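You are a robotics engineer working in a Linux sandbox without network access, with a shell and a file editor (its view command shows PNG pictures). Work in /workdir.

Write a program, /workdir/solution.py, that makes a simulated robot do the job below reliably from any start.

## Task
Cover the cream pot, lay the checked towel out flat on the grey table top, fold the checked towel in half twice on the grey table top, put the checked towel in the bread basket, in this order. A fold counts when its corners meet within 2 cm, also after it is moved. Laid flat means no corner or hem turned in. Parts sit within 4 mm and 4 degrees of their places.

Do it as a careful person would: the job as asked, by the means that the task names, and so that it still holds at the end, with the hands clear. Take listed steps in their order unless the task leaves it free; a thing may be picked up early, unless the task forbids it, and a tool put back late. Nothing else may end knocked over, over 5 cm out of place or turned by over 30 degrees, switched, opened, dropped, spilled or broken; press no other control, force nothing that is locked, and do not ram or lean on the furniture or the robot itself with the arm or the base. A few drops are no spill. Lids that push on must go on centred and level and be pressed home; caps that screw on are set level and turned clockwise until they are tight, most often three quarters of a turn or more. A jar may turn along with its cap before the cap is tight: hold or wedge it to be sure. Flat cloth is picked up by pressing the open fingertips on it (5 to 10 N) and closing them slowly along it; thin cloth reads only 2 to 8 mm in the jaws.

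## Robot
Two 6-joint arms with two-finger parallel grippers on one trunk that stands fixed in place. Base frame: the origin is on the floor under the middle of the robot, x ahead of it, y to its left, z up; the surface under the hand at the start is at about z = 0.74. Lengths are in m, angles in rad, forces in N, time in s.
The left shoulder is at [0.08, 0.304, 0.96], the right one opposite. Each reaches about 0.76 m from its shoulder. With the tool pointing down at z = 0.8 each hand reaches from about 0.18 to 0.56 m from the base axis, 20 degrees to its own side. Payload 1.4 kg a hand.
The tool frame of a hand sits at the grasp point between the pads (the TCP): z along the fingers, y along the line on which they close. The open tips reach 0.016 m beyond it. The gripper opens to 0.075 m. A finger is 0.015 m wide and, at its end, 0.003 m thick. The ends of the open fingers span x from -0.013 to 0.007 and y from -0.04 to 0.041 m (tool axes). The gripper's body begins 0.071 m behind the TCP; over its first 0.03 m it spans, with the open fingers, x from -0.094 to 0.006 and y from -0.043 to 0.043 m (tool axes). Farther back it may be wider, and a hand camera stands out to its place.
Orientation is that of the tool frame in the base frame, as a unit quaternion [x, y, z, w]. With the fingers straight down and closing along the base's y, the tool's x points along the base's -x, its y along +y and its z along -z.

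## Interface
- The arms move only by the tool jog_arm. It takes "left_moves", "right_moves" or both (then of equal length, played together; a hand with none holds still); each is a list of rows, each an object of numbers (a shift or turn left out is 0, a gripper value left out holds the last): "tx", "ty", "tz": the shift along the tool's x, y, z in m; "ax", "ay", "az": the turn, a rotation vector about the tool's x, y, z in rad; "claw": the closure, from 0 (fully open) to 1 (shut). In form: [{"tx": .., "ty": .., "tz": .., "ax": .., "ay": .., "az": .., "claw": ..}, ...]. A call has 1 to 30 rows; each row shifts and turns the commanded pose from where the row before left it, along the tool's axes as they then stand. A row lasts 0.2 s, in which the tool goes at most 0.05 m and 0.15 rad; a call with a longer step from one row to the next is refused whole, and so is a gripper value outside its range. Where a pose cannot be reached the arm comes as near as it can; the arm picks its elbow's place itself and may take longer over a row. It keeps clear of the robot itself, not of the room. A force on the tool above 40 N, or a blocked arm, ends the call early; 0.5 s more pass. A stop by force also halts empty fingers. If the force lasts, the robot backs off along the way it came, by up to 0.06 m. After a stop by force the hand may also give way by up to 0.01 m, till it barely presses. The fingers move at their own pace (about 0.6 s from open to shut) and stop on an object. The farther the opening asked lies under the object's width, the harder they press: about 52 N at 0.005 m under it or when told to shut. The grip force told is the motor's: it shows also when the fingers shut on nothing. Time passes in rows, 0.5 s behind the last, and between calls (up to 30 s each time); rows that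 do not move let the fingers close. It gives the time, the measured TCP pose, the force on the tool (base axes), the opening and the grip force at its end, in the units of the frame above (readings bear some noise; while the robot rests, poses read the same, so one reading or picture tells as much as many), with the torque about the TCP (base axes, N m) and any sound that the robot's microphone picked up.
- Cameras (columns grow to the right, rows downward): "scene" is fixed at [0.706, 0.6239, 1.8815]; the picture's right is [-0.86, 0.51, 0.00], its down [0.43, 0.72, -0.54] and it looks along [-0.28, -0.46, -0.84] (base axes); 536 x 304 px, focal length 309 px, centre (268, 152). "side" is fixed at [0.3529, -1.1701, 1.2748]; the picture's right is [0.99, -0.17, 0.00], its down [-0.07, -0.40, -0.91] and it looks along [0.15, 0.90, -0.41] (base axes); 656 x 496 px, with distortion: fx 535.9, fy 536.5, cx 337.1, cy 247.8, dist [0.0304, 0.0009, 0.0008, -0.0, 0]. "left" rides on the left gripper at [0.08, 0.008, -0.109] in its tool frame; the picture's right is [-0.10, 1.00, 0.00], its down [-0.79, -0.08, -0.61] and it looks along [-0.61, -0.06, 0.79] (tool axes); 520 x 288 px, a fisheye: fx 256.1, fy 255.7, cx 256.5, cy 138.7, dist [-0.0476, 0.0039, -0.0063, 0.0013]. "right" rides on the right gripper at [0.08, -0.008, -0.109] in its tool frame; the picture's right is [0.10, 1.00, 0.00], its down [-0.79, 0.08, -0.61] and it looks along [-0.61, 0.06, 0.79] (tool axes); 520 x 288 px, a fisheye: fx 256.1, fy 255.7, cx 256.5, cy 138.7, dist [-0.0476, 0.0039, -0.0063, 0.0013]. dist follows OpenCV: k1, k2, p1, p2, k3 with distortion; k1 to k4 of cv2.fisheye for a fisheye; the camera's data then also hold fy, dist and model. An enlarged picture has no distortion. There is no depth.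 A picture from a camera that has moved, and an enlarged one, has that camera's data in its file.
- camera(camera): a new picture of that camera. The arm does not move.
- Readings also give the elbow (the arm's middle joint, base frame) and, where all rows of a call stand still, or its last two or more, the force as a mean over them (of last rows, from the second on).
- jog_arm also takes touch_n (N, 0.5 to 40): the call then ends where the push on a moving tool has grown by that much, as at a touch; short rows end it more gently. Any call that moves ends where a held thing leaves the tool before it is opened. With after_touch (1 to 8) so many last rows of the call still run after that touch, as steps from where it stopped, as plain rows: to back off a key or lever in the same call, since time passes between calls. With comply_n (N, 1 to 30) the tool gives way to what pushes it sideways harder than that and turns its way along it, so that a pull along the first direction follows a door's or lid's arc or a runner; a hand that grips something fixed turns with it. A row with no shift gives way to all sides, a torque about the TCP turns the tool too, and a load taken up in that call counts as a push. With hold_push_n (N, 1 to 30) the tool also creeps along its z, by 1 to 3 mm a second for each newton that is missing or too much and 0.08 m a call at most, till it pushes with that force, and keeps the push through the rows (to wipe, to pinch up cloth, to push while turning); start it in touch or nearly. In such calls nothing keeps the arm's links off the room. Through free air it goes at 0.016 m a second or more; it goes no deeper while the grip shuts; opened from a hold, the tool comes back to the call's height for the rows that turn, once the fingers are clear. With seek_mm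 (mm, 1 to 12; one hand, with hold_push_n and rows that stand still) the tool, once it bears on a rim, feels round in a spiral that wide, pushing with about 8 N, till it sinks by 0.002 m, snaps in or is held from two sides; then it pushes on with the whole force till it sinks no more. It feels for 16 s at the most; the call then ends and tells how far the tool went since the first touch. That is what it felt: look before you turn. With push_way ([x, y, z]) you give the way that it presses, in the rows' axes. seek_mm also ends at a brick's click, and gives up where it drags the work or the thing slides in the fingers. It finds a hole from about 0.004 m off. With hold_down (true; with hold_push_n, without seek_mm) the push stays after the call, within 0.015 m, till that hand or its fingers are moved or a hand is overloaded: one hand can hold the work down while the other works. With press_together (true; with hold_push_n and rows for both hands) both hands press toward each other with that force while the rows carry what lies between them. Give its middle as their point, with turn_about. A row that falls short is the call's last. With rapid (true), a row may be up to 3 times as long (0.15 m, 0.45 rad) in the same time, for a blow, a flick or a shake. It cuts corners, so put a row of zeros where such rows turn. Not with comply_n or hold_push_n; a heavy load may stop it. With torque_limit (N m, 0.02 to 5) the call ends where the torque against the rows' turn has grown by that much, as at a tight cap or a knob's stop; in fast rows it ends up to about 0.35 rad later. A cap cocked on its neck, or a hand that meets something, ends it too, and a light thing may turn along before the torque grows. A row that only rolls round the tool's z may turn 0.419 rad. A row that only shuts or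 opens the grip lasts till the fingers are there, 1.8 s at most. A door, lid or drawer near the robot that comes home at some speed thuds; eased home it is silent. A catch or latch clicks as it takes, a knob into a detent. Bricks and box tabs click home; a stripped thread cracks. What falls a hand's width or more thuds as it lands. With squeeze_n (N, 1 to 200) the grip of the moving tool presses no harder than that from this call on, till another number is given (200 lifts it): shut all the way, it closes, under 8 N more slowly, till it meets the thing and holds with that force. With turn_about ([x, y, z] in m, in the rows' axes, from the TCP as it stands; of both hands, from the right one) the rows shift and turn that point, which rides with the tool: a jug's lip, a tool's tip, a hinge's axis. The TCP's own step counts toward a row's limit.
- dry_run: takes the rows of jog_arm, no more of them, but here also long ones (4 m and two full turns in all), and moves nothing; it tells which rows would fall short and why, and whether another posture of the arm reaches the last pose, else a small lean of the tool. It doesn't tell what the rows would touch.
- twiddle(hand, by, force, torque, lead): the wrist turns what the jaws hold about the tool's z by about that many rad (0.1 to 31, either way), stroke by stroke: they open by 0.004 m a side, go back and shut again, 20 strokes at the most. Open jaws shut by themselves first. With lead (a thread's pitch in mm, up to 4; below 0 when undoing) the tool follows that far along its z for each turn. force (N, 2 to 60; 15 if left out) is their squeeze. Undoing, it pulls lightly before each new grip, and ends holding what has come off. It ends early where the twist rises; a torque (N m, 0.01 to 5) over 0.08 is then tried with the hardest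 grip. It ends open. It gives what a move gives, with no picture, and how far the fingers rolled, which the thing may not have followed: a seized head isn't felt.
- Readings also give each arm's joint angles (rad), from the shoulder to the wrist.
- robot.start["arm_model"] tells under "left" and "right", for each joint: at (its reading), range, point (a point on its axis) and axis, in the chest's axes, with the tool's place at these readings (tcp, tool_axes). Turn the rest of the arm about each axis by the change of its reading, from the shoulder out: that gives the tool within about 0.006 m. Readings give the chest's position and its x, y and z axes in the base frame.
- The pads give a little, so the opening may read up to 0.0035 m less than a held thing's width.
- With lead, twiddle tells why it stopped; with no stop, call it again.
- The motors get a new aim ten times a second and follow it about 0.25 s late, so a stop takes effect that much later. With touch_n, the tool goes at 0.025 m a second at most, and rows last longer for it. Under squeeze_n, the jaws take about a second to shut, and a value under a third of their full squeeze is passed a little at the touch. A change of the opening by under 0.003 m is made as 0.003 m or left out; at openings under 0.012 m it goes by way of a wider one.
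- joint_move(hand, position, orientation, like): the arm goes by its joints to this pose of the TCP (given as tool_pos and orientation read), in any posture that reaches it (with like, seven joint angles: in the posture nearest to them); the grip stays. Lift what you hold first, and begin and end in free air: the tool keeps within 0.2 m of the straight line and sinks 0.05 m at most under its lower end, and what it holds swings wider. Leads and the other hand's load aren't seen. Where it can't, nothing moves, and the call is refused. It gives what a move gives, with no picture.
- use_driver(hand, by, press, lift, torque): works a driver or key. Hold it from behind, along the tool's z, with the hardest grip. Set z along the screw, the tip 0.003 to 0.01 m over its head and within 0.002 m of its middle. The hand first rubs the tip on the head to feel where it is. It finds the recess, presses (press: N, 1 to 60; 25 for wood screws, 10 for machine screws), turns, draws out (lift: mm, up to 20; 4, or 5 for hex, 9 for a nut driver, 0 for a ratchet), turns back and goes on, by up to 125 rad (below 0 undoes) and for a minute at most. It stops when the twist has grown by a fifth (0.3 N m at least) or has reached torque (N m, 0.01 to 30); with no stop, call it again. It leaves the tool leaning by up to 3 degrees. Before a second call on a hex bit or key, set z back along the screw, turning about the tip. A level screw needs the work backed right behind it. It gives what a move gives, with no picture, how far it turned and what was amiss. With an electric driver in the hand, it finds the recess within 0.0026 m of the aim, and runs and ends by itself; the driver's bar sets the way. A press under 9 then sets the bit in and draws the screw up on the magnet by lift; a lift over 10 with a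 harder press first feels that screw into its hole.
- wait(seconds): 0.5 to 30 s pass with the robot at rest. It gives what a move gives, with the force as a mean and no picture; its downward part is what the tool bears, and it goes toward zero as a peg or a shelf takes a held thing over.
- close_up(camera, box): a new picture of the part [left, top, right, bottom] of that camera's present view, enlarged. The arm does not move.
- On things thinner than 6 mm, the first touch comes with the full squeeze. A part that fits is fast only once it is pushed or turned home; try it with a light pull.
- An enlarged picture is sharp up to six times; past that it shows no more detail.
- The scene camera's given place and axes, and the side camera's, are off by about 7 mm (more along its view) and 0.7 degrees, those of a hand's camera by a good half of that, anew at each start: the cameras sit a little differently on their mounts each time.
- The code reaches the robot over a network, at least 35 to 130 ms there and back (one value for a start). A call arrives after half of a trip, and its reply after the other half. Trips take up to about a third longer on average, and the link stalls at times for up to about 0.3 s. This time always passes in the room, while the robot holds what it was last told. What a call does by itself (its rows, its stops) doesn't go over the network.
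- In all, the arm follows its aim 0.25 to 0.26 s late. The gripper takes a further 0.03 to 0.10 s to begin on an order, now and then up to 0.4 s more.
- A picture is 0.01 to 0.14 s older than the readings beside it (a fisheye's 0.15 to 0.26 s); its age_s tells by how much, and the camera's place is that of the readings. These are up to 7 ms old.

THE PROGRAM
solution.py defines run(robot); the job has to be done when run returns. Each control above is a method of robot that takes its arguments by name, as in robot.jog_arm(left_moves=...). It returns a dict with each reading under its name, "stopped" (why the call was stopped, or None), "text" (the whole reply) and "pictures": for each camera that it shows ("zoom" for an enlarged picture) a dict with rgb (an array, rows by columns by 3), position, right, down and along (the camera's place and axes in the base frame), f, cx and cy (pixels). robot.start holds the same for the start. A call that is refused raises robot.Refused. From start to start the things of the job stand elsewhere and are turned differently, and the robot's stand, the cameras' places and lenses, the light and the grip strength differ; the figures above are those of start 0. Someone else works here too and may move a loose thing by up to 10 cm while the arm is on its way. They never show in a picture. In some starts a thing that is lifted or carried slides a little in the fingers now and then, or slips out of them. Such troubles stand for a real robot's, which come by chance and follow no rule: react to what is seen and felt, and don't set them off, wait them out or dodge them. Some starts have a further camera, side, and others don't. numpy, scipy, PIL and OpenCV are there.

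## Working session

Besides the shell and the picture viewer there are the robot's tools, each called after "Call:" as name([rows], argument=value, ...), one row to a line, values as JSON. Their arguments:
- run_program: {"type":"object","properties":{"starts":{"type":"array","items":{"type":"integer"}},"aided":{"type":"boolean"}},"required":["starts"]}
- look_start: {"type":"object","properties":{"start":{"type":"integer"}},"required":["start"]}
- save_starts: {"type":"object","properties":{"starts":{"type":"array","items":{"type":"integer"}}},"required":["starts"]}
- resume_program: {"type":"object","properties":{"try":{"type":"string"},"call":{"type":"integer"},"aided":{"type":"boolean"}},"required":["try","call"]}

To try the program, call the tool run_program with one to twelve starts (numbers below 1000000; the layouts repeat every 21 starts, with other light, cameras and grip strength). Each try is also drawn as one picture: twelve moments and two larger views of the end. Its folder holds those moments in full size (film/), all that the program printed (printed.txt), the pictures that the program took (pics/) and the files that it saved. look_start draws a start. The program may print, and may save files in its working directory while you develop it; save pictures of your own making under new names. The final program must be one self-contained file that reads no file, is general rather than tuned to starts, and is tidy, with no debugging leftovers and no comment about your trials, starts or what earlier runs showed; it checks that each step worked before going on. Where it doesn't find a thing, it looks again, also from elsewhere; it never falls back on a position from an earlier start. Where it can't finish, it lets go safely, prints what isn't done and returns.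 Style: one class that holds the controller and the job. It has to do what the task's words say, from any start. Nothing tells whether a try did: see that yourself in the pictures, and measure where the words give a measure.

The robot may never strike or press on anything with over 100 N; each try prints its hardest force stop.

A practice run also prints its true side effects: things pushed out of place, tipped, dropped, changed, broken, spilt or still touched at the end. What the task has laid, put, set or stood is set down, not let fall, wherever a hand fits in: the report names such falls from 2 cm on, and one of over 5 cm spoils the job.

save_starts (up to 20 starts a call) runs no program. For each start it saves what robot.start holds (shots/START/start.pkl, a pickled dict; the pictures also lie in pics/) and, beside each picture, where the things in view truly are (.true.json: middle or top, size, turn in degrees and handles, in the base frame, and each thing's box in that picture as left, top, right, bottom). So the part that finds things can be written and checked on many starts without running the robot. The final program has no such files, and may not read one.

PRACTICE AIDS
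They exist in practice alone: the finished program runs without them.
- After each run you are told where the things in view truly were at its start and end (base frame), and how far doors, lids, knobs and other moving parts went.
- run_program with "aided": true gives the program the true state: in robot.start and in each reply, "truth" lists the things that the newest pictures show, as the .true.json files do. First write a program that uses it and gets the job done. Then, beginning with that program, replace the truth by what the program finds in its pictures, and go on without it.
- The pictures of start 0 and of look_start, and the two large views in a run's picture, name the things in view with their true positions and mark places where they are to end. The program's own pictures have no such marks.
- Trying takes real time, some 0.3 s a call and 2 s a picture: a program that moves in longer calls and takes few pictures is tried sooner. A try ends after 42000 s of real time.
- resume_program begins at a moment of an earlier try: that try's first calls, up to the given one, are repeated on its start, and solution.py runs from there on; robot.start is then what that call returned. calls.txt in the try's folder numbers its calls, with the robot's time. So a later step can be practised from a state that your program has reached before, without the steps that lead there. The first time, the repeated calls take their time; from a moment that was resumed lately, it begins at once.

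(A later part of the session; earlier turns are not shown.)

```bash
cd /workdir && cat src/30_sight.py src/35_lid.py
```

```text
    # ------------------------------------------------------------------ seeing the towel

    def hidden(self, view, for_cloth=False):
        """The pixels of a hand's view that show its own gripper or, when looking for cloth, the pot."""
        height, width = view["rgb"].shape[:2]
        if view["camera"] not in HANDS:
            return np.zeros((height, width), np.uint8)
        position, axes = view["tool"]
        lines = sight_lines(view, np.stack(np.meshgrid(np.arange(width), np.arange(height)), -1)) @ view["axes"].T @ axes
        lens = (view["position"] - position) @ axes
        hits = lens + lines * (FINGERTIP[2] - lens[2]) / np.maximum(lines[..., 2:], 0.01)
        back, aside = 0.01 - hits[..., 0], abs(hits[..., 1]) - view["opening"] / 2
        mask = ((back > 0) & (aside > -0.004 - 0.1 * back) & (aside < 0.007 + 0.8 * back) | (back > 0.09)).astype(np.uint8)
        if for_cloth and (self.pot[:3] - view["position"]) @ view["axes"][:, 2] > 0.06:
            mask |= silhouette(view, round_body(((0.046, -0.06), (0.046, 0.01), (0.02, 0.04)), self.pot))
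        return mask

    def from_above(self, views):
        """A map of the table's log colours, less those of its bare top, and where they were seen."""
        points = at_height(GRID, TABLE_Z)
        inside = (abs(self.on_table(GRID)) < TABLE_HALF + 0.03).all(-1)
        colours, nearest = np.zeros(points.shape, np.float32), np.full(inside.shape, 0.8)
        for view in views:
            pixels = project(view, points).astype(np.float32)
            logs = np.log(cv2.GaussianBlur(view["rgb"].astype(np.float32), (0, 0), 1.2) + 6)
            logs = cv2.remap(logs, pixels, None, cv2.INTER_LINEAR, borderMode=cv2.BORDER_REPLICATE)
            seen = inside & (cv2.remap(1 - self.hidden(view, True), pixels, None, cv2.INTER_NEAREST) > 0)
            seen &= logs.max(-1) > np.median(logs[seen]) - 0.9
            blue = logs[..., 2] - logs[..., 0]
            change = cv2.blur(abs(blue - cv2.blur(blue, (15, 15))), (9, 9))
            bare = seen & (change <= np.percentile(change[seen], 15))
            distance = norm(points - view["position"])
            better = seen & (distance < nearest)
            colours[better], nearest[better] = logs[better] - np.median(logs[bare], axis=0), distance[better]
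        return colours, nearest < 0.8

    def towel_in(self, views):
        """The towel's outline on the map, with its area, its corners and the lie of its checks."""
        colours, seen = self.from_above(views)
        tint, blue = colours @ [0.75, -2, 1.25], colours @ [-1, 0, 1]
        stripes = cv2.morphologyEx(((tint > 0.05) & (blue > 0.02)).astype(np.uint8), cv2.MORPH_OPEN, disc(0.002))
        white = (blue < -0.04) & (blue > -0.3) & (colours[..., 0] > -0.1) & (cv2.dilate(stripes, disc(0.016)) > 0)
        white &= (abs(self.on_table(GRID)) < TABLE_HALF - 0.004).all(-1)
        mask = cv2.morphologyEx(stripes, cv2.MORPH_CLOSE, disc(0.014)) | white
        mask = cv2.morphologyEx(cv2.morphologyEx(mask, cv2.MORPH_CLOSE, disc(0.004)), cv2.MORPH_OPEN, disc(0.002))
        labels = ndimage.label(ndimage.binary_fill_holes(mask))[0]
        votes = np.bincount(labels[(blue > 0.3) & (labels > 0)], minlength=1)
        if votes.max() < 40:
            raise RuntimeError("the towel is not in view")
        mask = labels == votes.argmax()
        along, both, aside = (ndimage.gaussian_filter(np.clip(tint, -0.1, 0.3), 2.5, order) for order in ((2, 0), (1, 1), (0, 2)))
        bend = (along - aside + 2j * both) * mask
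        weave = ndimage.gaussian_filter(bend**2, 6) / (ndimage.gaussian_filter(abs(bend)**2, 6) + 1e-7)
        towel = SimpleNamespace(mask=mask, seen=seen, colours=colours, weave=weave, points=GRID[mask],
                                area=mask.sum() * CELL**2 / (TOWEL_LONG * TOWEL_SHORT))
        towel.corners = self.corners_of(towel)
        return towel

    def corners_of(self, towel):
        """The points of an outline, each with its tip, the way into the cloth and how like a hemmed corner it is."""
        window = disc(0.03).astype(np.float32)
        share = cv2.filter2D((towel.mask | ~towel.seen).astype(np.float32), -1, window / window.sum())
        share = np.where(towel.mask & ~ndimage.binary_erosion(towel.mask), share, 1)
        corners = []
        for index in np.argwhere((share < 0.39) & (share == ndimage.minimum_filter(share, 21))):
            tip = GRID[tuple(index)]
            inward = unit(towel.points[norm(towel.points - tip) < 0.04].mean(0) - tip)
            weave = on_map(towel.weave, tip + np.outer([0.025, 0.04, 0.055], inward)).mean()
            likeness = -(weave * np.exp(-4j * bearing(inward))).real - 10 * max(abs(share[tuple(index)] - 0.26) - 0.02, 0)
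            free = self.off_basket(tip) > 0.025 and (abs(self.on_table(tip + 0.02 * inward)) < TABLE_HALF).all()
            if free and all(norm(corner.tip - tip) > 0.02 for corner in corners):
                corners.append(SimpleNamespace(tip=tip, inward=inward, likeness=likeness))
        return corners

    def overlook(self, aside=None):
        """Look across the working part of the table, each hand from its own side."""
        aside, views = self.centre if aside is None else aside, []
        limits = self.on_table(np.array([[0.4, -0.46], [0.4, 0.48]]))[:, 1]
        for lean in (-0.25, 0.2):
            self.move({hand: [self.raised(hand), self.station(hand, -0.19, np.clip(aside + 0.3 * SIDE[hand], *limits), 0.3, -1.4 * SIDE[hand], lean)]
                       for hand in HANDS}, claw=0, rest=2)
            views += [self.look(hand, WIDE_BOX) for hand in HANDS]
        return self.towel_in(views)

    @staticmethod
    def outermost(towel, points, direction):
        """The one of some points of the towel that lies farthest in a direction, taken as a corner."""
        tip = points[(points @ direction).argmax()]
        return SimpleNamespace(tip=tip, inward=unit(towel.points[norm(towel.points - tip) < 0.04].mean(0) - tip), likeness=0)

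    def same_corner(self, towel, corner):
        """A corner as a new look at the towel shows it."""
        found = [seen for seen in towel.corners if norm(seen.tip - corner.tip) < 0.05]
        if found:
            return min(found, key=lambda seen: norm(seen.tip - corner.tip))
        near = towel.points[norm(towel.points - corner.tip) < 0.08]
        if len(near) < 200:
            raise RuntimeError("the corner is not where it was")
        return self.outermost(towel, near, -corner.inward)

    @staticmethod
    def rectangle_of(towel):
        """The corners of the rectangle round the towel, and how far the cloth stays off each."""
        box = cv2.boxPoints(cv2.minAreaRect(towel.points.astype(np.float32))).astype(float)
        return box, np.array([norm(towel.points - corner).min() for corner in box])

    # ------------------------------------------------------------------ covering the pot

    def inspect_pot(self, hand):
        """Look at the pot and its lid from three sides and measure their poses. Tells whether both were found."""
        views, middle = [], (self.pot + self.lid)[:3] / 2
        for swing in (-0.6, 0.6, 0):
            self.regard(hand, middle, 0.13, swing)
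            views.append(self.look_at(hand, middle, 0.07 + norm(self.pot[:2] - self.lid[:2]) * 0.6))
        pot, lid = self.blue_things(views)
        if lid is None:
            return False
        if lid[2] < POT_RIM:
            (pot, pot_fits), (lid, lid_fits) = self.fit_round(views, POT, pot, 0.001), self.fit_round(views, LID, lid, 0.2)
            lid_fits *= lid[2] < POT_RIM - 0.025
        else:
            pot = self.pot if norm(self.pot[:2] - pot[:2]) < 0.04 else pot
            (lid, lid_fits), pot_fits = self.fit_round(views, LID_ON_POT, pot, 0.2), 1
        self.note("inspected", pot, lid, round(pot_fits, 2), round(lid_fits, 2))
        if min(pot_fits, lid_fits) > 0.6 and abs(pot[2] - POT_RIM) < 0.012 and norm(lid[3:]) < 0.5:
            self.pot, self.lid = pot, lid
            return True
        return False

    def covered(self):
        return norm(self.lid[:2] - self.pot[:2]) < 0.013 and abs(self.lid[2] - self.pot[2]) < 0.007 and norm(self.lid[3:]) < 0.07

    def knob_place(self, hand, lid, lean, back=0.0):
        """The place at which the pads close on the knob, with the fingers leaning by so much against the lid's axis."""
        heading = bearing(lid[:2] - SHOULDER[hand][:2])
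        place = np.r_[lid[:3] + turn([*lid[3:], 0]) @ (KNOB * UP), heading, lean - lid[3:] @ across(way(heading)), lid[3:] @ way(heading)]
        place[:3] += axes_at(place) @ [0.004, 0, 0.01 - back]
        return place

    def take_lid(self, hand):
        """Grip the lid by its knob and lift it. Returns the fingers' lean against it and its place in the tool's axes."""
        for _ in range(3):
            demands = ((self.lid, 4), (self.pot + [0, 0, 0.02, 0, 0], 2))
            lean = min(np.arange(0.5, 1.01, 0.025), key=lambda lean: lean + sum(
                weight * (self.orientation(hand, self.knob_place(hand, pose, lean - 0.025), 0) is None) for pose, weight in demands))
            place = self.knob_place(hand, self.lid, lean, 0.04)
            self.move({hand: [shifted(place, rise=0.03), place]}, pace=0.03, claw=0.3)
            self.settle([hand])
            lid, fits = self.fit_round([self.look_at(hand, self.lid, 0.08)], LID if self.lid[2] < POT_RIM - 0.015 else LID_ON_POT, self.lid, 0.02)
            self.note("lid near", lid, round(fits, 2), round(lean, 2))
            moved, self.lid = norm(lid[:3] - self.lid[:3]), lid
            if fits < 0.7 or moved > 0.03:
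                raise RuntimeError("the lid is not where it was")
            if moved < 0.008:
                break
        self.move({hand: [self.knob_place(hand, self.lid, lean)]}, pace=0.012)
        self.settle([hand], 0.0015)
        self.grip([hand], 0)
        self.note("lid grip", self.opening(hand), self.fingertips(hand) - self.place[hand][:3])
        position, axes = self.pose(hand)
        self.lift([hand], 0.03, pace=0.015)
        if not 0.016 < self.opening(hand) < 0.025:
            raise RuntimeError("the jaws do not hold the knob")
        return lean, (self.lid[:3] - position) @ axes * [1, 0, 1]

    def set_lid(self, hand, lean, held, bias):
        """Measure the lid in the jaws, hold it over the pot, measure the pot under it and ease it down."""
        def place_for(point):
            place = np.r_[point, bearing(point - SHOULDER[hand]), lean, 0]
            axes = self.orientation(hand, place)
            place[:3] += (axes_at(place) if axes is None else axes) @ (FINGERTIP - held)
            return place

        def held_pose():
            position, axes = self.pose(hand)
            return np.r_[position + axes @ held, 0, 0]

        aside = across(unit(self.pot[:2] - SHOULDER[hand][:2]))
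        place = place_for(self.pot[:3] + np.r_[np.copysign(0.095, aside @ (self.lid - self.pot)[:2]) * aside, 0.03])
        self.move({hand: [shifted(self.place[hand], rise=max(place[2] - self.place[hand][2], 0)), place]}, pace=0.03, rest=2)
        lid, fits = self.fit_round([self.look_at(hand, held_pose(), 0.06)], LID_IN_HAND, held_pose(), 0.02)
        self.note("lid held", lid, round(fits, 2), (lid - held_pose())[:3] @ self.pose(hand)[1])
        if fits < 0.5 or self.opening(hand) < 0.01:
            raise RuntimeError("the lid has slipped")
        held = held + (lid - held_pose())[:3] @ self.pose(hand)[1]
        for _ in range(3):
            seat = place_for(self.pot[:3] + np.r_[bias, 0])
            self.move({hand: [shifted(seat, rise=0.035), shifted(seat, rise=0.024)]}, pace=0.02)
            self.settle([hand], 0.001, 2)
            pot, fits = self.fit_round([self.look_at(hand, self.pot, 0.065)], POT, self.pot, 0.001, 0.001, round_body(LID, held_pose()))
            self.note("pot near", pot, round(fits, 2), (pot - self.pot)[:3] * 1000)
            moved = norm(pot - self.pot)
            if fits < (0.5 if moved > 0.005 else 0.15):
                raise RuntimeError("the pot is not where it was")
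            self.pot = pot
            if moved < 0.005:
                break
        seat = place_for(self.pot[:3] + np.r_[bias, 0])
        for rise in (0.02, 0.016, 0.012, 0.009, 0.006, 0.003, 0, -0.003):
            self.place[hand] = shifted(seat, rise=rise)
            self.settle([hand], 0, 1)
            self.note("lid down", (self.fingertips(hand) - seat[:3]) * 1000)
            if rise < 0.005 and self.fingertips(hand)[2] > self.place[hand][2] + 0.0045:
                break
        self.lid = self.pot.copy()

    def cover_pot(self):
        bias, home = np.zeros(2), None
        for _ in range(8):
            hand = min(HANDS, key=lambda hand: norm(self.lid[:3] - SHOULDER[hand]))
            self.park(OTHER[hand])
            if not self.inspect_pot(hand):
                self.search_pot(hand)
                continue
            if self.covered():
                return self.park(hand)
            if self.lid[2] > POT_RIM - 0.015:
                # A lid that catches on the rim has to go toward its low side.
                bias = bias / 2 - 0.002 * unit(across(self.lid[3:]))
            else:
                home = self.lid
            try:
                self.set_lid(hand, *self.take_lid(hand), bias)
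            except RuntimeError as setback:
                self.note("TROUBLE lid", setback)
                if self.holds(hand):
                    self.lid = self.lid if home is None else home
                    self.move({hand: [shifted(self.knob_place(hand, self.lid, self.place[hand][4]), rise=rise) for rise in (0.08, 0.002)]}, pace=0.02)
            self.take_stock(hand)
            self.grip([hand], 0.05)
            back = -0.04 * axes_at(self.place[hand])[:, 2]
            self.move({hand: [shifted(self.place[hand], back[:2], back[2] + 0.005)]}, pace=0.02)
        raise RuntimeError("the lid does not sit on the pot")

    def search_pot(self, hand):
        """Look for the pot and its lid from higher up and all round where they were."""
        views = [self.look("scene")]
        for swing in (-0.7, 0, 0.7):
            self.regard(hand, self.pot[:3], 0.2, swing)
            views.append(self.look(hand))
        pot, lid = self.blue_things(views)
        if lid is not None:
            self.pot, self.lid = pot, lid
```

```bash
cd /workdir && cat src/40_towel.py
```

```text
    # ------------------------------------------------------------------ handling cloth

    def grasp_place(self, hand, point, along, leeway=1.2):
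        """The place on the table whose jaws close most nearly across a direction, with little lean; None if out of reach."""
        outward = bearing(point - SHOULDER[hand][:2])
        choices = []
        for offset, flip, lean in itertools.product(np.arange(-12, 13) * 0.1, (0, np.pi), np.arange(-12, 19) * 0.05):
            roll = wrap(bearing(along) + flip + offset - outward)
            cost = 2 * abs(offset) + 0.7 * abs(lean) + 0.1 * abs(roll) + max(abs(roll) - 1.6, 0)
            if abs(offset) <= leeway and abs(roll) < JOINT_HIGH[5] + 0.3:
                choices.append((cost, outward + roll, lean))
        for _, heading, lean in sorted(choices):
            if all(self.orientation(hand, place_at(point, height, heading, lean), 0) is not None for height in (-0.035, 0.04)):
                return place_at(point, 0, heading, lean)
        return None

    def pinch(self, places, width=FULL_OPENING, draw=(0, 0), press=7, rise=0.05):
        """Press the open fingertips on the table at their places, shut them and lift. Tells whether they caught cloth.

        While the jaws shut, the hand may be drawn along their line, so that one finger stays and the other sweeps.
        """
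        if any(place is None for place in places.values()):
            raise RuntimeError("the towel lies out of reach")
        closure = 1 - width / FULL_OPENING
        self.move({hand: [self.raised(hand), shifted(place, rise=0.11), shifted(place, rise=0.02)] for hand, place in places.items()}, claw=closure)
        self.settle(places, 0.0025, 2)
        # The soft arm slides outward as it presses, so it aims a little toward its shoulder.
        self.lower({hand: np.r_[0.005 * unit(SHOULDER[hand][:2] - place[:2]), -0.023 - press / 1000] for hand, place in places.items()})
        shares = np.r_[0, 0, np.linspace(0.2, 1, 5), 1] if np.any(draw) else np.array([0, 0, 1, 1])
        paths = {hand: [(self.aimed[hand][0] + share * np.r_[draw, 0], self.aimed[hand][1]) for share in shares[1:]] for hand in places}
        claws = closure + (1 - closure) * (shares[:-1] if np.any(draw) else np.array([0, 0, 1]))
        down = np.mean([-UP @ self.aimed[hand][1] for hand in places], 0)
        self.follow(paths, claws, hold_push_n=press, push_way=unit(down).tolist())
        for hand in places:
            self.place[hand][:2] += draw
        try:
            self.move({hand: [shifted(place, draw, rise)] for hand, place in places.items()}, pace=0.02)
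        except RuntimeError:
            return False
        self.note("pinched", {hand: round(self.opening(hand), 4) for hand in places})
        return all(map(self.holds, places))

    def holds(self, hand):
        return 0.0011 < self.opening(hand) < 0.025

    def check_hold(self, hands):
        if not all(map(self.holds, hands)):
            raise RuntimeError("the towel has slipped from the jaws")

    def can_take(self, hand, corner):
        return self.grasp_place(hand, corner.tip + INSET * corner.inward, corner.inward, 0.9) is not None

    def take_corner(self, hand, corner):
        """Look at a corner from close by and pinch it."""
        for inset in (INSET, 0.024, 0.03):
            place = self.grasp_place(hand, corner.tip + inset * corner.inward, corner.inward)
            if place is None:
                break
            self.move({hand: [self.raised(hand), shifted(place, rise=0.13)]}, claw=0, rest=2)
            corner = self.same_corner(self.towel_in([self.look(hand, WIDE_BOX)]), corner)
            self.note("corner", hand, corner.tip, round(corner.likeness, 2))
            if self.pinch({hand: self.grasp_place(hand, corner.tip + inset * corner.inward, corner.inward)}, 2 * inset + 0.01):
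                self.backward[hand], self.likeness[hand] = corner.inward @ way(self.place[hand][3]) < 0, corner.likeness
                return
        raise RuntimeError("the jaws do not catch the corner")

    def take_hem(self, hem):
        """Pinch both corners of a hem, the first giving slack for the second."""
        first = max(HANDS, key=lambda hand: norm(hem.corners[hand].tip - SHOULDER[hand][:2]))
        second = OTHER[first]
        self.take_corner(first, hem.corners[first])
        self.move({first: [shifted(self.place[first], 0.025 * unit(hem.corners[second].tip - hem.corners[first].tip), -0.02)]})
        self.take_corner(second, hem.corners[second])
        self.check_hold(HANDS)

    def let_go(self, hands, gap=0.045):
        """Open the jaws and draw the fingers back off the cloth."""
        self.settle(hands, 0.004, 1)
        self.note("setting", *hands)
        self.grip(hands, gap)
        backs = {hand: -0.045 * self.orientation(hand, self.place[hand])[:, 2] for hand in hands}
        self.move({hand: [shifted(self.place[hand], back[:2], back[2] + rise) for rise in (0, 0.06)] for hand, back in backs.items()}, pace=0.025)

    def give_up_hold(self, hand):
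        self.grip([hand], FULL_OPENING)
        self.park(hand)

    def set_down(self, hand):
        """Lower what a hand trails onto the free part of the table and leave it there."""
        aside = np.clip(self.on_table(self.place[hand])[1], self.basket_edge + 0.15, TABLE_HALF[1] - 0.08)
        self.move({hand: [self.station(hand, LANE, aside, 0.03)]})
        self.let_go([hand], 0.06)
        self.park(hand)

    def recover(self):
        """After a setback: set down on the table what the hands hold, and take them clear."""
        holder = next((hand for hand in HANDS if self.holds(hand) and self.place[hand][2] > TABLE_Z + 0.08), None)
        for hand in HANDS:
            if hand != holder:
                self.give_up_hold(hand)
        if holder:
            self.trail_out(holder, CORNER_HANG)
            self.set_down(holder)

    # ------------------------------------------------------------------ laying the towel out flat

    def span_places(self, ahead, centre, height, apart, trailing=0.0):
        """Places of both hands with the towel between them; its corners point inward, or by an angle toward the robot."""
        places = {}
        for hand in HANDS:
            place = self.station(hand, ahead, centre + apart / 2 * SIDE[hand], height)
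            heading = self.table_turn + SIDE[hand] * (np.pi * self.backward[hand] - np.pi / 2 - trailing)
            place[3] += np.clip(heading - place[3], -1.6, 1.6)
            # The wrists reach high up only with the fingers leaning forward.
            place[4:] = np.interp(height, [0.1, 0.39], [0, 0.55]) * way(self.table_turn - place[3])
            places[hand] = place
        return places

    def stretch(self):
        """Hang the towel between the hands and draw them apart till it is taut. Returns how far apart they are."""
        def distance():
            return norm(self.fingertips("left") - self.fingertips("right"))

        def carry(places, **options):
            self.move({hand: [place] for hand, place in places.items()}, **options)

        centre = min(self.centre, self.on_table(np.array([0.4, 0.1]))[1])
        apart = max(distance() - 0.02, 0.26)
        ends = self.span_places(-0.13, centre, 0.38, apart)
        middle = (self.place["left"][:2] + self.place["right"][:2] + ends["left"][:2] + ends["right"][:2]) / 4
        line = unit(unit(self.place["left"][:2] - self.place["right"][:2]) + across(way(self.table_turn)))
        self.move({hand: [place_at(middle + apart / 2 * SIDE[hand] * line, 0.24, (self.place[hand][3] + ends[hand][3]) / 2), ends[hand]]
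                   for hand in HANDS}, pace=0.04)
        for attempt in range(5):
            before = distance()
            try:
                carry(self.span_places(-0.13, centre, 0.38, 0.6), pace=0.012, touch_n=9)
                break
            except RuntimeError:
                self.check_hold(HANDS)
            pull = (np.array(self.state["right_force"]) - self.state["left_force"])[:2] @ across(way(self.table_turn))
            self.note("stretched", round(distance(), 3), round(pull, 1))
            if pull > 4.5 or attempt and distance() < before + 0.008:
                break
        return distance()

    def lay(self, centre, apart, yaws, course, fling):
        """Carry the towel, hanging between both hands, through (ahead, height) pairs."""
        steps = [self.span_places(ahead, centre, height, apart, np.interp(height, [0.04, 0.15], yaws[::-1])) for ahead, height in course]
        self.move({hand: [steps[0][hand]] for hand in HANDS}, pace=0.035, rest=3)
        self.check_hold(HANDS)
        self.note("hanging")
        self.move({hand: [step[hand] for step in steps[1:]] for hand in HANDS}, rest=1, **({"pace": 0.14, "rapid": True} if fling else {"pace": 0.028}))
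        self.check_hold(HANDS)

    def trail_out(self, hand, hang):
        """Lift the towel, which hangs by so much from one hand, and trail it out along the table to that hand's side."""
        side, limit = SIDE[hand], TABLE_HALF[1] - 0.04
        tail = np.clip(self.on_table(np.array([0.4, -0.18 * side]))[1], self.basket_edge + 0.08, limit - 0.05)
        head = min(tail + 0.48 * side, limit)
        height = np.sqrt(max((hang - 0.04)**2 - (head - tail)**2, 0.08**2))
        self.move({hand: [np.r_[self.place[hand][:2], max(self.place[hand][2], TABLE_Z + 0.3), self.place[hand][3:]],
                          self.station(hand, LANE, tail + 0.1 * side, hang + 0.03), self.station(hand, LANE, tail, hang + 0.03),
                          self.station(hand, LANE, tail + 0.08 * side, hang - 0.025), self.station(hand, LANE, head, height)]})
        return head

    def draw_out(self, hand, hang):
        """Trail the towel out with one hand and find its tail with the other."""
        other = OTHER[hand]
        head = self.trail_out(hand, hang)
        self.check_hold([hand])
        self.move({other: [self.station(other, LANE - 0.08, head - 0.44 * SIDE[hand], 0.3, 0)]}, claw=0, rest=2)
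        towel = self.towel_in([self.look(other, WIDE_BOX)])
        self.note("shot", "tail")
        return self.outermost(towel, towel.points, SIDE[other] * across(way(self.table_turn)))

    def take_heap(self, hand, towel):
        """Pinch the towel somewhere near its middle."""
        for aside in (0.05, -0.05, 0):
            self.regard(hand, at_height(towel.points.mean(0), TABLE_Z), 0.2)
            towel = self.towel_in([self.look(hand, WIDE_BOX)])
            depth = ndimage.distance_transform_edt(towel.mask)[towel.mask] * CELL
            points = towel.points[depth > min(0.045, 0.8 * depth.max())]
            point = points[norm(points - towel.points.mean(0) - [0, aside]).argmin()]
            if self.pinch({hand: self.grasp_place(hand, point, point - SHOULDER[hand][:2])}):
                return
        raise RuntimeError("the jaws do not catch the towel")

    def take_any_corner(self, towel, doubt):
        """Take a corner that shows, or else draw the towel out till one does. Returns the hand that has it."""
        def nearer(point):
            return "left" if point[1] > -0.02 else "right"

        corners = [corner for corner in towel.corners if corner.likeness > 0.3 + doubt and self.can_take(nearer(corner.tip), corner)]
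        corner = max(corners, key=lambda corner: corner.likeness, default=None)
        hand = nearer(corner.tip if corner else towel.points.mean(0) + [0, 0.1])
        self.park(OTHER[hand])
        if corner is None:
            self.take_heap(hand, towel)
            corner = self.draw_out(hand, HEAP_HANG)
            self.set_down(hand)
            hand = OTHER[hand]
        self.take_corner(hand, corner)
        return hand

    def open_up(self, hand):
        """From one corner in a hand to the towel stretched between both. Returns how far apart they hold it."""
        for _ in range(3):
            self.take_corner(OTHER[hand], self.draw_out(hand, CORNER_HANG))
            apart = self.stretch()
            if apart > LEAST_SPAN:
                return apart
            self.give_up_hold(hand)
            hand = OTHER[hand]
        raise RuntimeError("the towel does not open")

    def long_hems(self, towel):
        """Pairs of corners between which a long hem lies on top, the likeliest first."""
        hems = []
        for pair in itertools.combinations(towel.corners, 2):
            left, right = sorted(pair, key=lambda corner: -self.on_table(corner.tip)[1])
            length, along = norm(left.tip - right.tip), unit(left.tip - right.tip)
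            inward = across(along) * np.sign(across(along) @ (left.inward + right.inward))
            strip = np.linspace(left.tip - 0.04 * along, right.tip + 0.04 * along, 30) + 0.025 * inward
            aligned = (on_map(towel.weave * towel.mask, strip) * np.exp(-4j * bearing(along))).real.mean()
            score = aligned - 4 * abs(length - TOWEL_LONG) + 0.15 * (left.likeness + right.likeness)
            if score > 0.3 and -0.11 < length - TOWEL_LONG < 0.03 and self.can_take("left", left) and self.can_take("right", right):
                hems.append(SimpleNamespace(score=score, corners={"left": left, "right": right}, far=inward @ way(self.table_turn) < 0))
        return sorted(hems, key=lambda hem: -hem.score)

    def spread(self, apart, away, fling=True, trailing=0.75):
        """Lay the towel out from the stretched edge that is held, away from the robot or toward it."""
        hang = np.interp(apart, [0.37, 0.44, 0.52], [0.34, 0.31, 0.265])
        centre = min(self.centre, TABLE_HALF[1] - 0.035 - apart / 2)
        end = self.board_edge - 0.036 - max(0.31 - hang, 0) / 2
        nearest = self.on_table(np.array([0.2, 0.0]))[0]
        if not away:
            end = max(nearest - 0.02, self.board_edge - 0.321)
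            course = [(-0.05, hang + 0.05), (0.0, hang + 0.02), (-0.09, hang - 0.025), (end + 0.05, 0.07), (end, 0.03)]
        elif fling:
            back = max(end - 0.255, nearest + 0.025)
            course = [(back + 0.19, hang + 0.055), (back + 0.125, hang + 0.075), (back, hang + 0.07), (back + 0.06, hang), (back + 0.06, hang - 0.12),
                      (back + 0.095, 0.1), (end - 0.065, 0.06), (end - 0.04, 0.045), (end - 0.018, 0.036), (end, 0.03)]
        else:
            start = max(nearest, -0.385)
            drop = hang - 0.04 if start < -0.37 else hang + 0.01
            course = [(start + 0.08, hang + 0.05), (start + 0.035, hang + 0.035), (start, drop), (start + 0.08, drop - 0.035), (end - 0.047, 0.07), (end, 0.03)]
        self.lay(centre, apart - 0.01, np.array([trailing, 0.75]) * (1 if away else -1), course, fling and away)
        self.let_go(HANDS)

    def is_flat(self, towel):
        box, gaps = self.rectangle_of(towel)
        sides = np.sort(norm(box[1:3] - box[:2]))
        self.note("flat?", round(towel.area, 3), sides, gaps, self.on_table(box)[:, 0])
        return towel.area > 0.98 and gaps.max() < 0.022 and (abs(sides - 0.012 - [TOWEL_SHORT, TOWEL_LONG]) < 0.02).all()
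```

```bash
cd /workdir && cat src/50_fold.py src/devtail.py tmp/base.py tmp/e6.py build.sh
```

```text
    # ------------------------------------------------------------------ folding the towel and putting it away

    def frame_of(self, towel):
        """The middle of the rectangle round the towel, and the steps from there to its far and its left side."""
        box = self.rectangle_of(towel)[0]
        ahead, aside = sorted((box[1:3] - box[:2]) / 2, key=lambda step: -abs(unit(step) @ way(self.table_turn)))
        return box.mean(0), ahead * np.sign(ahead @ way(self.table_turn)), aside * np.sign(aside @ across(way(self.table_turn)))

    def trail_course(self, end, heading, travel, length, floor, slant):
        """The places by which cloth that hangs by a length is trailed out, with the fingers slanting back at last."""
        tilt = -slant * unit(travel) @ np.c_[way(heading), across(way(heading))]
        slide = max(1 - 0.8 * length / norm(travel), 0.25)
        return [place_at(end - back * travel, floor + height, heading, *(share * tilt))
                for back, height, share in ((1, length + 0.04, 0), (1, length + 0.015, 0), (1 - slide, length - 0.03, 0.3), (0.12, 0.045, 0.9), (0, 0.022, 1))]

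    def trail(self, courses, gap=0.035):
        """Lift the cloth clear of the table, trail it out along its course and let it go."""
        self.move({hand: [np.r_[self.place[hand][:2], course[0][2], self.place[hand][3:]]] for hand, course in courses.items()}, pace=0.03)
        self.note("shot2", "lifted")
        self.move({hand: course[:1] for hand, course in courses.items()}, pace=0.03, rest=4)
        self.check_hold(courses)
        self.note("shot2", "hangs")
        self.move({hand: course[1:] for hand, course in courses.items()}, pace=0.02, rest=1)
        self.check_hold(courses)
        self.note("shot2", "down")
        self.let_go(courses, gap)

    def fold_lengthwise(self, towel, press, slant):
        """Pinch up the middle of both short hems and trail the two halves out, one on the other."""
        middle, ahead, aside = self.frame_of(towel)
        places = {}
        for hand in HANDS:
            hem = towel.points[(towel.points - middle) @ unit(aside) * SIDE[hand] > norm(aside) - 0.05]
            level = np.percentile((hem - middle) @ unit(ahead), [3, 97]).mean()
            edge = ((hem[abs((hem - middle) @ unit(ahead) - level) < 0.02] - middle) @ unit(aside) * SIDE[hand]).max()
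            places[hand] = self.grasp_place(hand, middle + level * unit(ahead) + (edge - 0.015) * SIDE[hand] * unit(aside), aside, 0.15)
        if not self.pinch(places, press=press, rise=0.025):
            raise RuntimeError("the jaws do not catch the short hems")
        self.note("shot2", "ridge")
        apart = norm(self.fingertips("left") - self.fingertips("right"))
        end = max(-0.26, self.on_table(np.array([0.29, 0.0]))[0])
        centre = np.clip(self.on_table(np.array([0.4, 0.0]))[1], self.basket_edge + 0.29, 0.33)
        self.trail({hand: self.trail_course(self.spot(end, centre + apart / 2 * SIDE[hand]), self.table_turn + np.pi / 2 * np.sign(self.place[hand][3] - self.table_turn),
                                            (end + 0.03) * way(self.table_turn), TOWEL_SHORT / 2 - RIDGE, 0, slant) for hand in HANDS})
        return centre

    def fold_across(self, towel, depths, press, slant):
        """Pinch up the middle of the strip and trail both its ends out to the left. Returns where the creases cross."""
        middle, ahead, aside = self.frame_of(towel)
        crease = middle + unit(ahead) * ((towel.points[abs((towel.points - middle) @ unit(aside)) < 0.03] - middle) @ unit(ahead)).min()
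        hand = "right" if middle[1] < 0.01 else "left"
        self.park(OTHER[hand])
        for depth in depths:
            if not self.pinch({hand: self.grasp_place(hand, crease + depth * unit(ahead), ahead, 0.15)}, press=press, rise=0.03):
                raise RuntimeError("the jaws do not catch the strip")
            self.note("shot2", "ridge")
            if depth != depths[-1]:
                self.grip([hand], 0.05)
        length = np.hypot(TOWEL_LONG / 2, TOWEL_SHORT - 4 * depth if depth > 0.04 else TOWEL_SHORT / 2) - RIDGE
        length = min(length, 0.25)
        aside = max(self.basket_edge + 0.09, self.on_table(np.array([0.4, -0.08 if hand == "left" else -0.15]))[1])
        end = self.spot(max(-0.18, self.on_table(np.array([0.33, 0.0]))[0]), aside)
        self.trail({hand: self.trail_course(end, self.table_turn, -0.32 * across(way(self.table_turn)), length, 0.002, slant)})
        return end - 0.04 * way(self.table_turn)

    def put_in_basket(self, towel, closed, kind, slant):
        """Carry the folded towel to the basket and trail it out along its floor."""
        middle, *steps = self.frame_of(towel)
        short, long = (step * np.sign(step @ (closed - middle)) for step in sorted(steps, key=norm))
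        edge = middle + kind[0] * long + kind[1] * short
        inward = -unit(kind[0] * unit(long) + kind[1] * unit(short))
        strip = towel.points[abs((towel.points - edge) @ across(inward)) < 0.012]
        edge = edge + inward * ((strip - edge) @ inward).min()
        self.park("left")
        if not any(kind):
            caught = self.pinch({"right": self.grasp_place("right", middle, long, 0.2)}, press=slant)
            spin = min(wrap(self.basket[2] + np.array([0, np.pi]) - bearing(long)), key=lambda spin: abs(self.place["right"][3] + spin))
            place = place_at(self.basket, 0.03, self.place["right"][3] + spin)
            self.move({"right": [shifted(self.place["right"], rise=0.12)]}, pace=0.03)
            self.note("shot2", "lifted")
            self.move({"right": [shifted(place, rise=0.15), shifted(place, rise=0.06)]}, pace=0.03)
            self.move({"right": [place]}, pace=0.012)
            self.note("shot2", "down")
            self.let_go(["right"], 0.06)
            return self.park("right")
        if all(kind):
            caught = self.pinch({"right": self.grasp_place("right", edge + 0.028 * inward, inward)}, 0.07)
        else:
            caught = self.pinch({"right": self.grasp_place("right", edge + 0.03 * inward, across(inward), 0.35)}, draw=0.0375 * inward)
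        if not caught:
            raise RuntimeError("the jaws do not catch the folded towel")
        held, heading = self.place["right"][:2] - middle, self.place["right"][3]
        length = norm(edge - middle) + norm(held)
        courses = []
        for spin in wrap(self.basket[2] + np.array([0, np.pi]) - bearing(long)):
            offset = (turn(spin * UP) @ np.r_[held, 0])[:2]
            if abs(heading + spin - bearing(self.basket[:2] - SHOULDER["right"][:2])) < 2.3:
                courses.append(self.trail_course(self.basket[:2] + offset + 0.012 * unit(offset), heading + spin, (length + 0.04) * unit(offset), length, 0.008, slant))
        course = min(courses, key=lambda course: max(self.tilt_needed("right", place) for place in course))
        course[0][2] += 0.04
        self.trail({"right": course})
        self.park("right")

# ======== development harness
import pickle, sys, time, traceback
np.set_printoptions(precision=3, suppress=True, linewidth=200)
class Logged:
    def __init__(s, robot):
        s._r = robot; s.start = robot.start; s.Refused = robot.Refused; s.log = [('start', {}, robot.start)]; s.th = {}; s.t0 = time.time(); s.t = 0
        s.note(robot.start)
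    def note(s, r):
        for t in r.get('truth', []): s.th[t['name']] = t
        s.t = r.get('time_s', s.t)
    def __getattr__(s, n):
        def f(**k):
            try: r = getattr(s._r, n)(**k)
            except s.Refused as e:
                s.say('REFUSED', n, list(k), str(e)[:200])
                if 'push_way' not in k: raise RuntimeError('refused')
                k.pop('push_way')
                try: r = getattr(s._r, n)(**k)
                except s.Refused: k.pop('hold_push_n'); r = getattr(s._r, n)(**k)
            s.log.append((n, k, r)); s.note(r)
            odd = [q + ': ' + str(v)[:150] for q, v in r.items() if 'reach' in q or q == 'stopped' and v or 'sound' in q or 'heard' in q]
            if odd: s.say('!!', *odd)
            return r
        return f
    def say(s, *a): print('[%d %.0fs %.0fr]' % (len(s.log) - 1, s.t, time.time() - s.t0), *a, flush=True)
    def towel(s, tag=''):
        t = s.th.get('checked towel')
        if t: s.say(tag, 'towel', np.array(t['own_corners']).tolist(), t['lies_open'], t['top_z']); return np.array(t['own_corners'])
def dev_zoom(J, cam, P, rad):
    if cam not in J.robot.start.get('pictures', {}): v = J.look(cam)
    else: v = J.view_of(cam, J.robot.start['pictures'][cam])
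    H, W = v['rgb'].shape[:2]; u = project(v, P); d = rad * v['f'] / norm(np.array(P) - v['position']); u = np.clip(u, 5, [W - 5, H - 5])
    return J.look(cam, [int(max(0, u[0] - d)), int(max(0, u[1] - d)), int(min(W, u[0] + d)), int(min(H, u[1] + d))])
def packed(log):
    pack = lambda p: {**p, 'rgb': cv2.imencode('.jpg', p['rgb'][..., ::-1], [cv2.IMWRITE_JPEG_QUALITY, 96, cv2.IMWRITE_JPEG_SAMPLING_FACTOR, cv2.IMWRITE_JPEG_SAMPLING_FACTOR_444])[1].tobytes()}
    return [(n, k, {**r, 'pictures': {c: pack(p) for c, p in r.get('pictures', {}).items()}}) for n, k, r in log]
def run(robot):
    out = sys.stdout; sys.stdout = open('out.txt', 'w'); R = Logged(robot)
    try: experiment(R)
    except Exception: traceback.print_exc(file=sys.stdout); print(traceback.format_exc()[-80:], file=out)
    finally: R.say('end'); sys.stdout.close(); sys.stdout = out; pickle.dump(packed(R.log), open('log.pkl', 'wb'))
LAYOUTS={0: [0.564, 0.436, 0.345, -0.363], 1: [0.595, 0.196, 0.45, -0.518], 2: [0.734, 0.29, 0.483, -0.496], 3: [0.275, 0.726, 0.716, 0.027], 4: [0.647, 0.035, 0.401, -0.687], 5: [0.607, 0.198, 0.441, -0.519], 6: [0.656, 0.304, 0.441, -0.395], 7: [0.681, 0.192, 0.45, -0.525], 8: [0.641, 0.042, 0.395, -0.688], 9: [0.695, 0.303, 0.41, -0.423], 10: [0.6, 0.283, 0.445, -0.453], 11: [0.622, 0.21, 0.439, -0.56], 12: [0.605, 0.341, 0.373, -0.436], 13: [0.579, 0.261, 0.391, -0.447], 14: [0.693, 0.396, 0.41, -0.324], 15: [0.497, 0.336, 0.304, -0.402], 16: [0.645, 0.432, 0.44, -0.322], 17: [0.695, 0.179, 0.441, -0.586], 18: [0.593, 0.278, 0.345, -0.514], 19: [0.643, 0.276, 0.379, -0.512], 20: [0.655, 0.297, 0.413, -0.448]}
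def layout(R):
    k=np.array(R.th['sour cream lid']['centre'][:2]+R.th['basket']['top'][:2]); return min(LAYOUTS,key=lambda s:norm(k-LAYOUTS[s]))
def setup(R):
    J=TowelJob(R)
    def note(*a):
        R.say(*a); th=R.th
        if a[0]=='table' and 'grey table top' in th: T=th['grey table top']; R.say('  ERR',(a[1]-np.r_[T['top'][:2],np.radians(T['yaw']+90)])*[1000,1000,57.3])
        if a[0]=='basket' and 'basket' in th: T=th['basket']; R.say('  ERR',(a[1]-np.r_[T['top'][:2],np.radians(T['yaw']+90)])*[1000,1000,57.3])
        if a[0] in('inspected','lid held') and 'sour cream lid' in th: R.say('  TRUE',th['sour cream pot']['centre'],th['sour cream lid']['centre'],th['sour cream lid']['tilt'])
        if a[0] in('hanging','laid','TROUBLE','shot','shot2'):
            P=at_height(J.spot(-0.17,J.centre),0.8) if a[0]!='shot2' else np.mean(fresh(J,R),0)
            dev_zoom(J,'side' if a[0] in('shot2','hanging') and 'side' in R.start['pictures'] else 'scene',P,0.4 if a[0]!='shot2' else 0.27); R.towel()
        if a[0]=='setting':
            for h in a[1:]: R.say(h,J.fingertips(h))
    J.note=note
    return J
def gaps(R,tag,pairs):
    C=R.towel(); R.say('GAP',tag,[((C[a]-C[b])*1000).round().tolist() for a,b in pairs])
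def fresh(J,R):
    if not any(t['name']=='checked towel' for t in R.log[-1][2].get('truth',[])): J.look('scene')
    return np.array(R.th['checked towel']['own_corners'])
ORDER=[0,1,2,4,5,6,7,9,12,13,15,16]
def flatten(J,R,limit,k):
    setbacks=0
    for round_ in range(20):
        towel=J.overlook(); J.note('laid')
        if J.is_flat(towel) or R.th['checked towel']['lies_open']>=0.97: R.say('FLAT'); return towel
        if R.t>limit: return None
        try:
            hems=J.long_hems(towel) if towel.area>0.35 and setbacks<2 else []
            fling=(k+round_)%3!=0 or J.table_middle[0]<0.55; trailing=(.6,-0.15)[(k//2+round_)%2]
            R.say('ROUND',round_,round(towel.area,2),[(round(h.score,2),h.far) for h in hems],[round(c.likeness,2) for c in towel.corners])
            if hems:
                J.take_hem(hems[0]); apart=J.stretch(); away=hems[0].far or k%2==1
                if apart<LEAST_SPAN:
                    hand=max(HANDS,key=J.likeness.get); J.give_up_hold(OTHER[hand]); apart=J.open_up(hand); away=True
            else: apart=J.open_up(J.take_any_corner(towel,setbacks*.4)); away=True
            R.say('LAY apart %.3f away %d fling %d trailing %.2f far %s'%(apart,away,fling,trailing,hems[0].far if hems else None))
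            J.spread(apart,away,fling,trailing); setbacks=0
        except RuntimeError as e:
            J.note('TROUBLE',e); setbacks+=1
            try: J.recover()
            except RuntimeError as e: R.say('RECOVER',e); J.grip(HANDS,0.07); [J.park(h) for h in HANDS]
def experiment(R):
    s=layout(R); k=ORDER.index(s) if s in ORDER else s
    press=7; slant=.6; depths=(.082,); kind=((0,0),(-1,-1),(-1,0))[k%3]
    R.say('layout',s,k,kind)
    J=setup(R); J.survey()
    try: J.cover_pot(); R.say('COVERED')
    except RuntimeError as e: R.say('NOT COVERED',e); J.lid=J.pot.copy(); J.grip(HANDS,0.07); [J.park(h) for h in HANDS]
    towel=flatten(J,R,R.t+340,k)
    if towel is None: return
    centre=J.fold_lengthwise(towel,press,slant); towel=J.overlook(aside=centre); J.note('shot'); gaps(R,1,((0,3),(1,2)))
    closed=J.fold_across(towel,depths,press,slant); towel=J.overlook(aside=J.on_table(closed)[1]+0.1); J.note('shot'); gaps(R,2,((0,3),(1,2),(0,1),(2,3)))
    J.put_in_basket(towel,closed,kind,slant if any(kind) else 10); dev_zoom(J,'scene',at_height(J.basket,0.75),0.22); gaps(R,3,((0,3),(1,2),(0,1),(2,3)))
#!/bin/bash
cd /workdir; cat src/[0-9]*.py src/devtail.py "$@" > solution.py; python3 -m py_compile solution.py; date
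```

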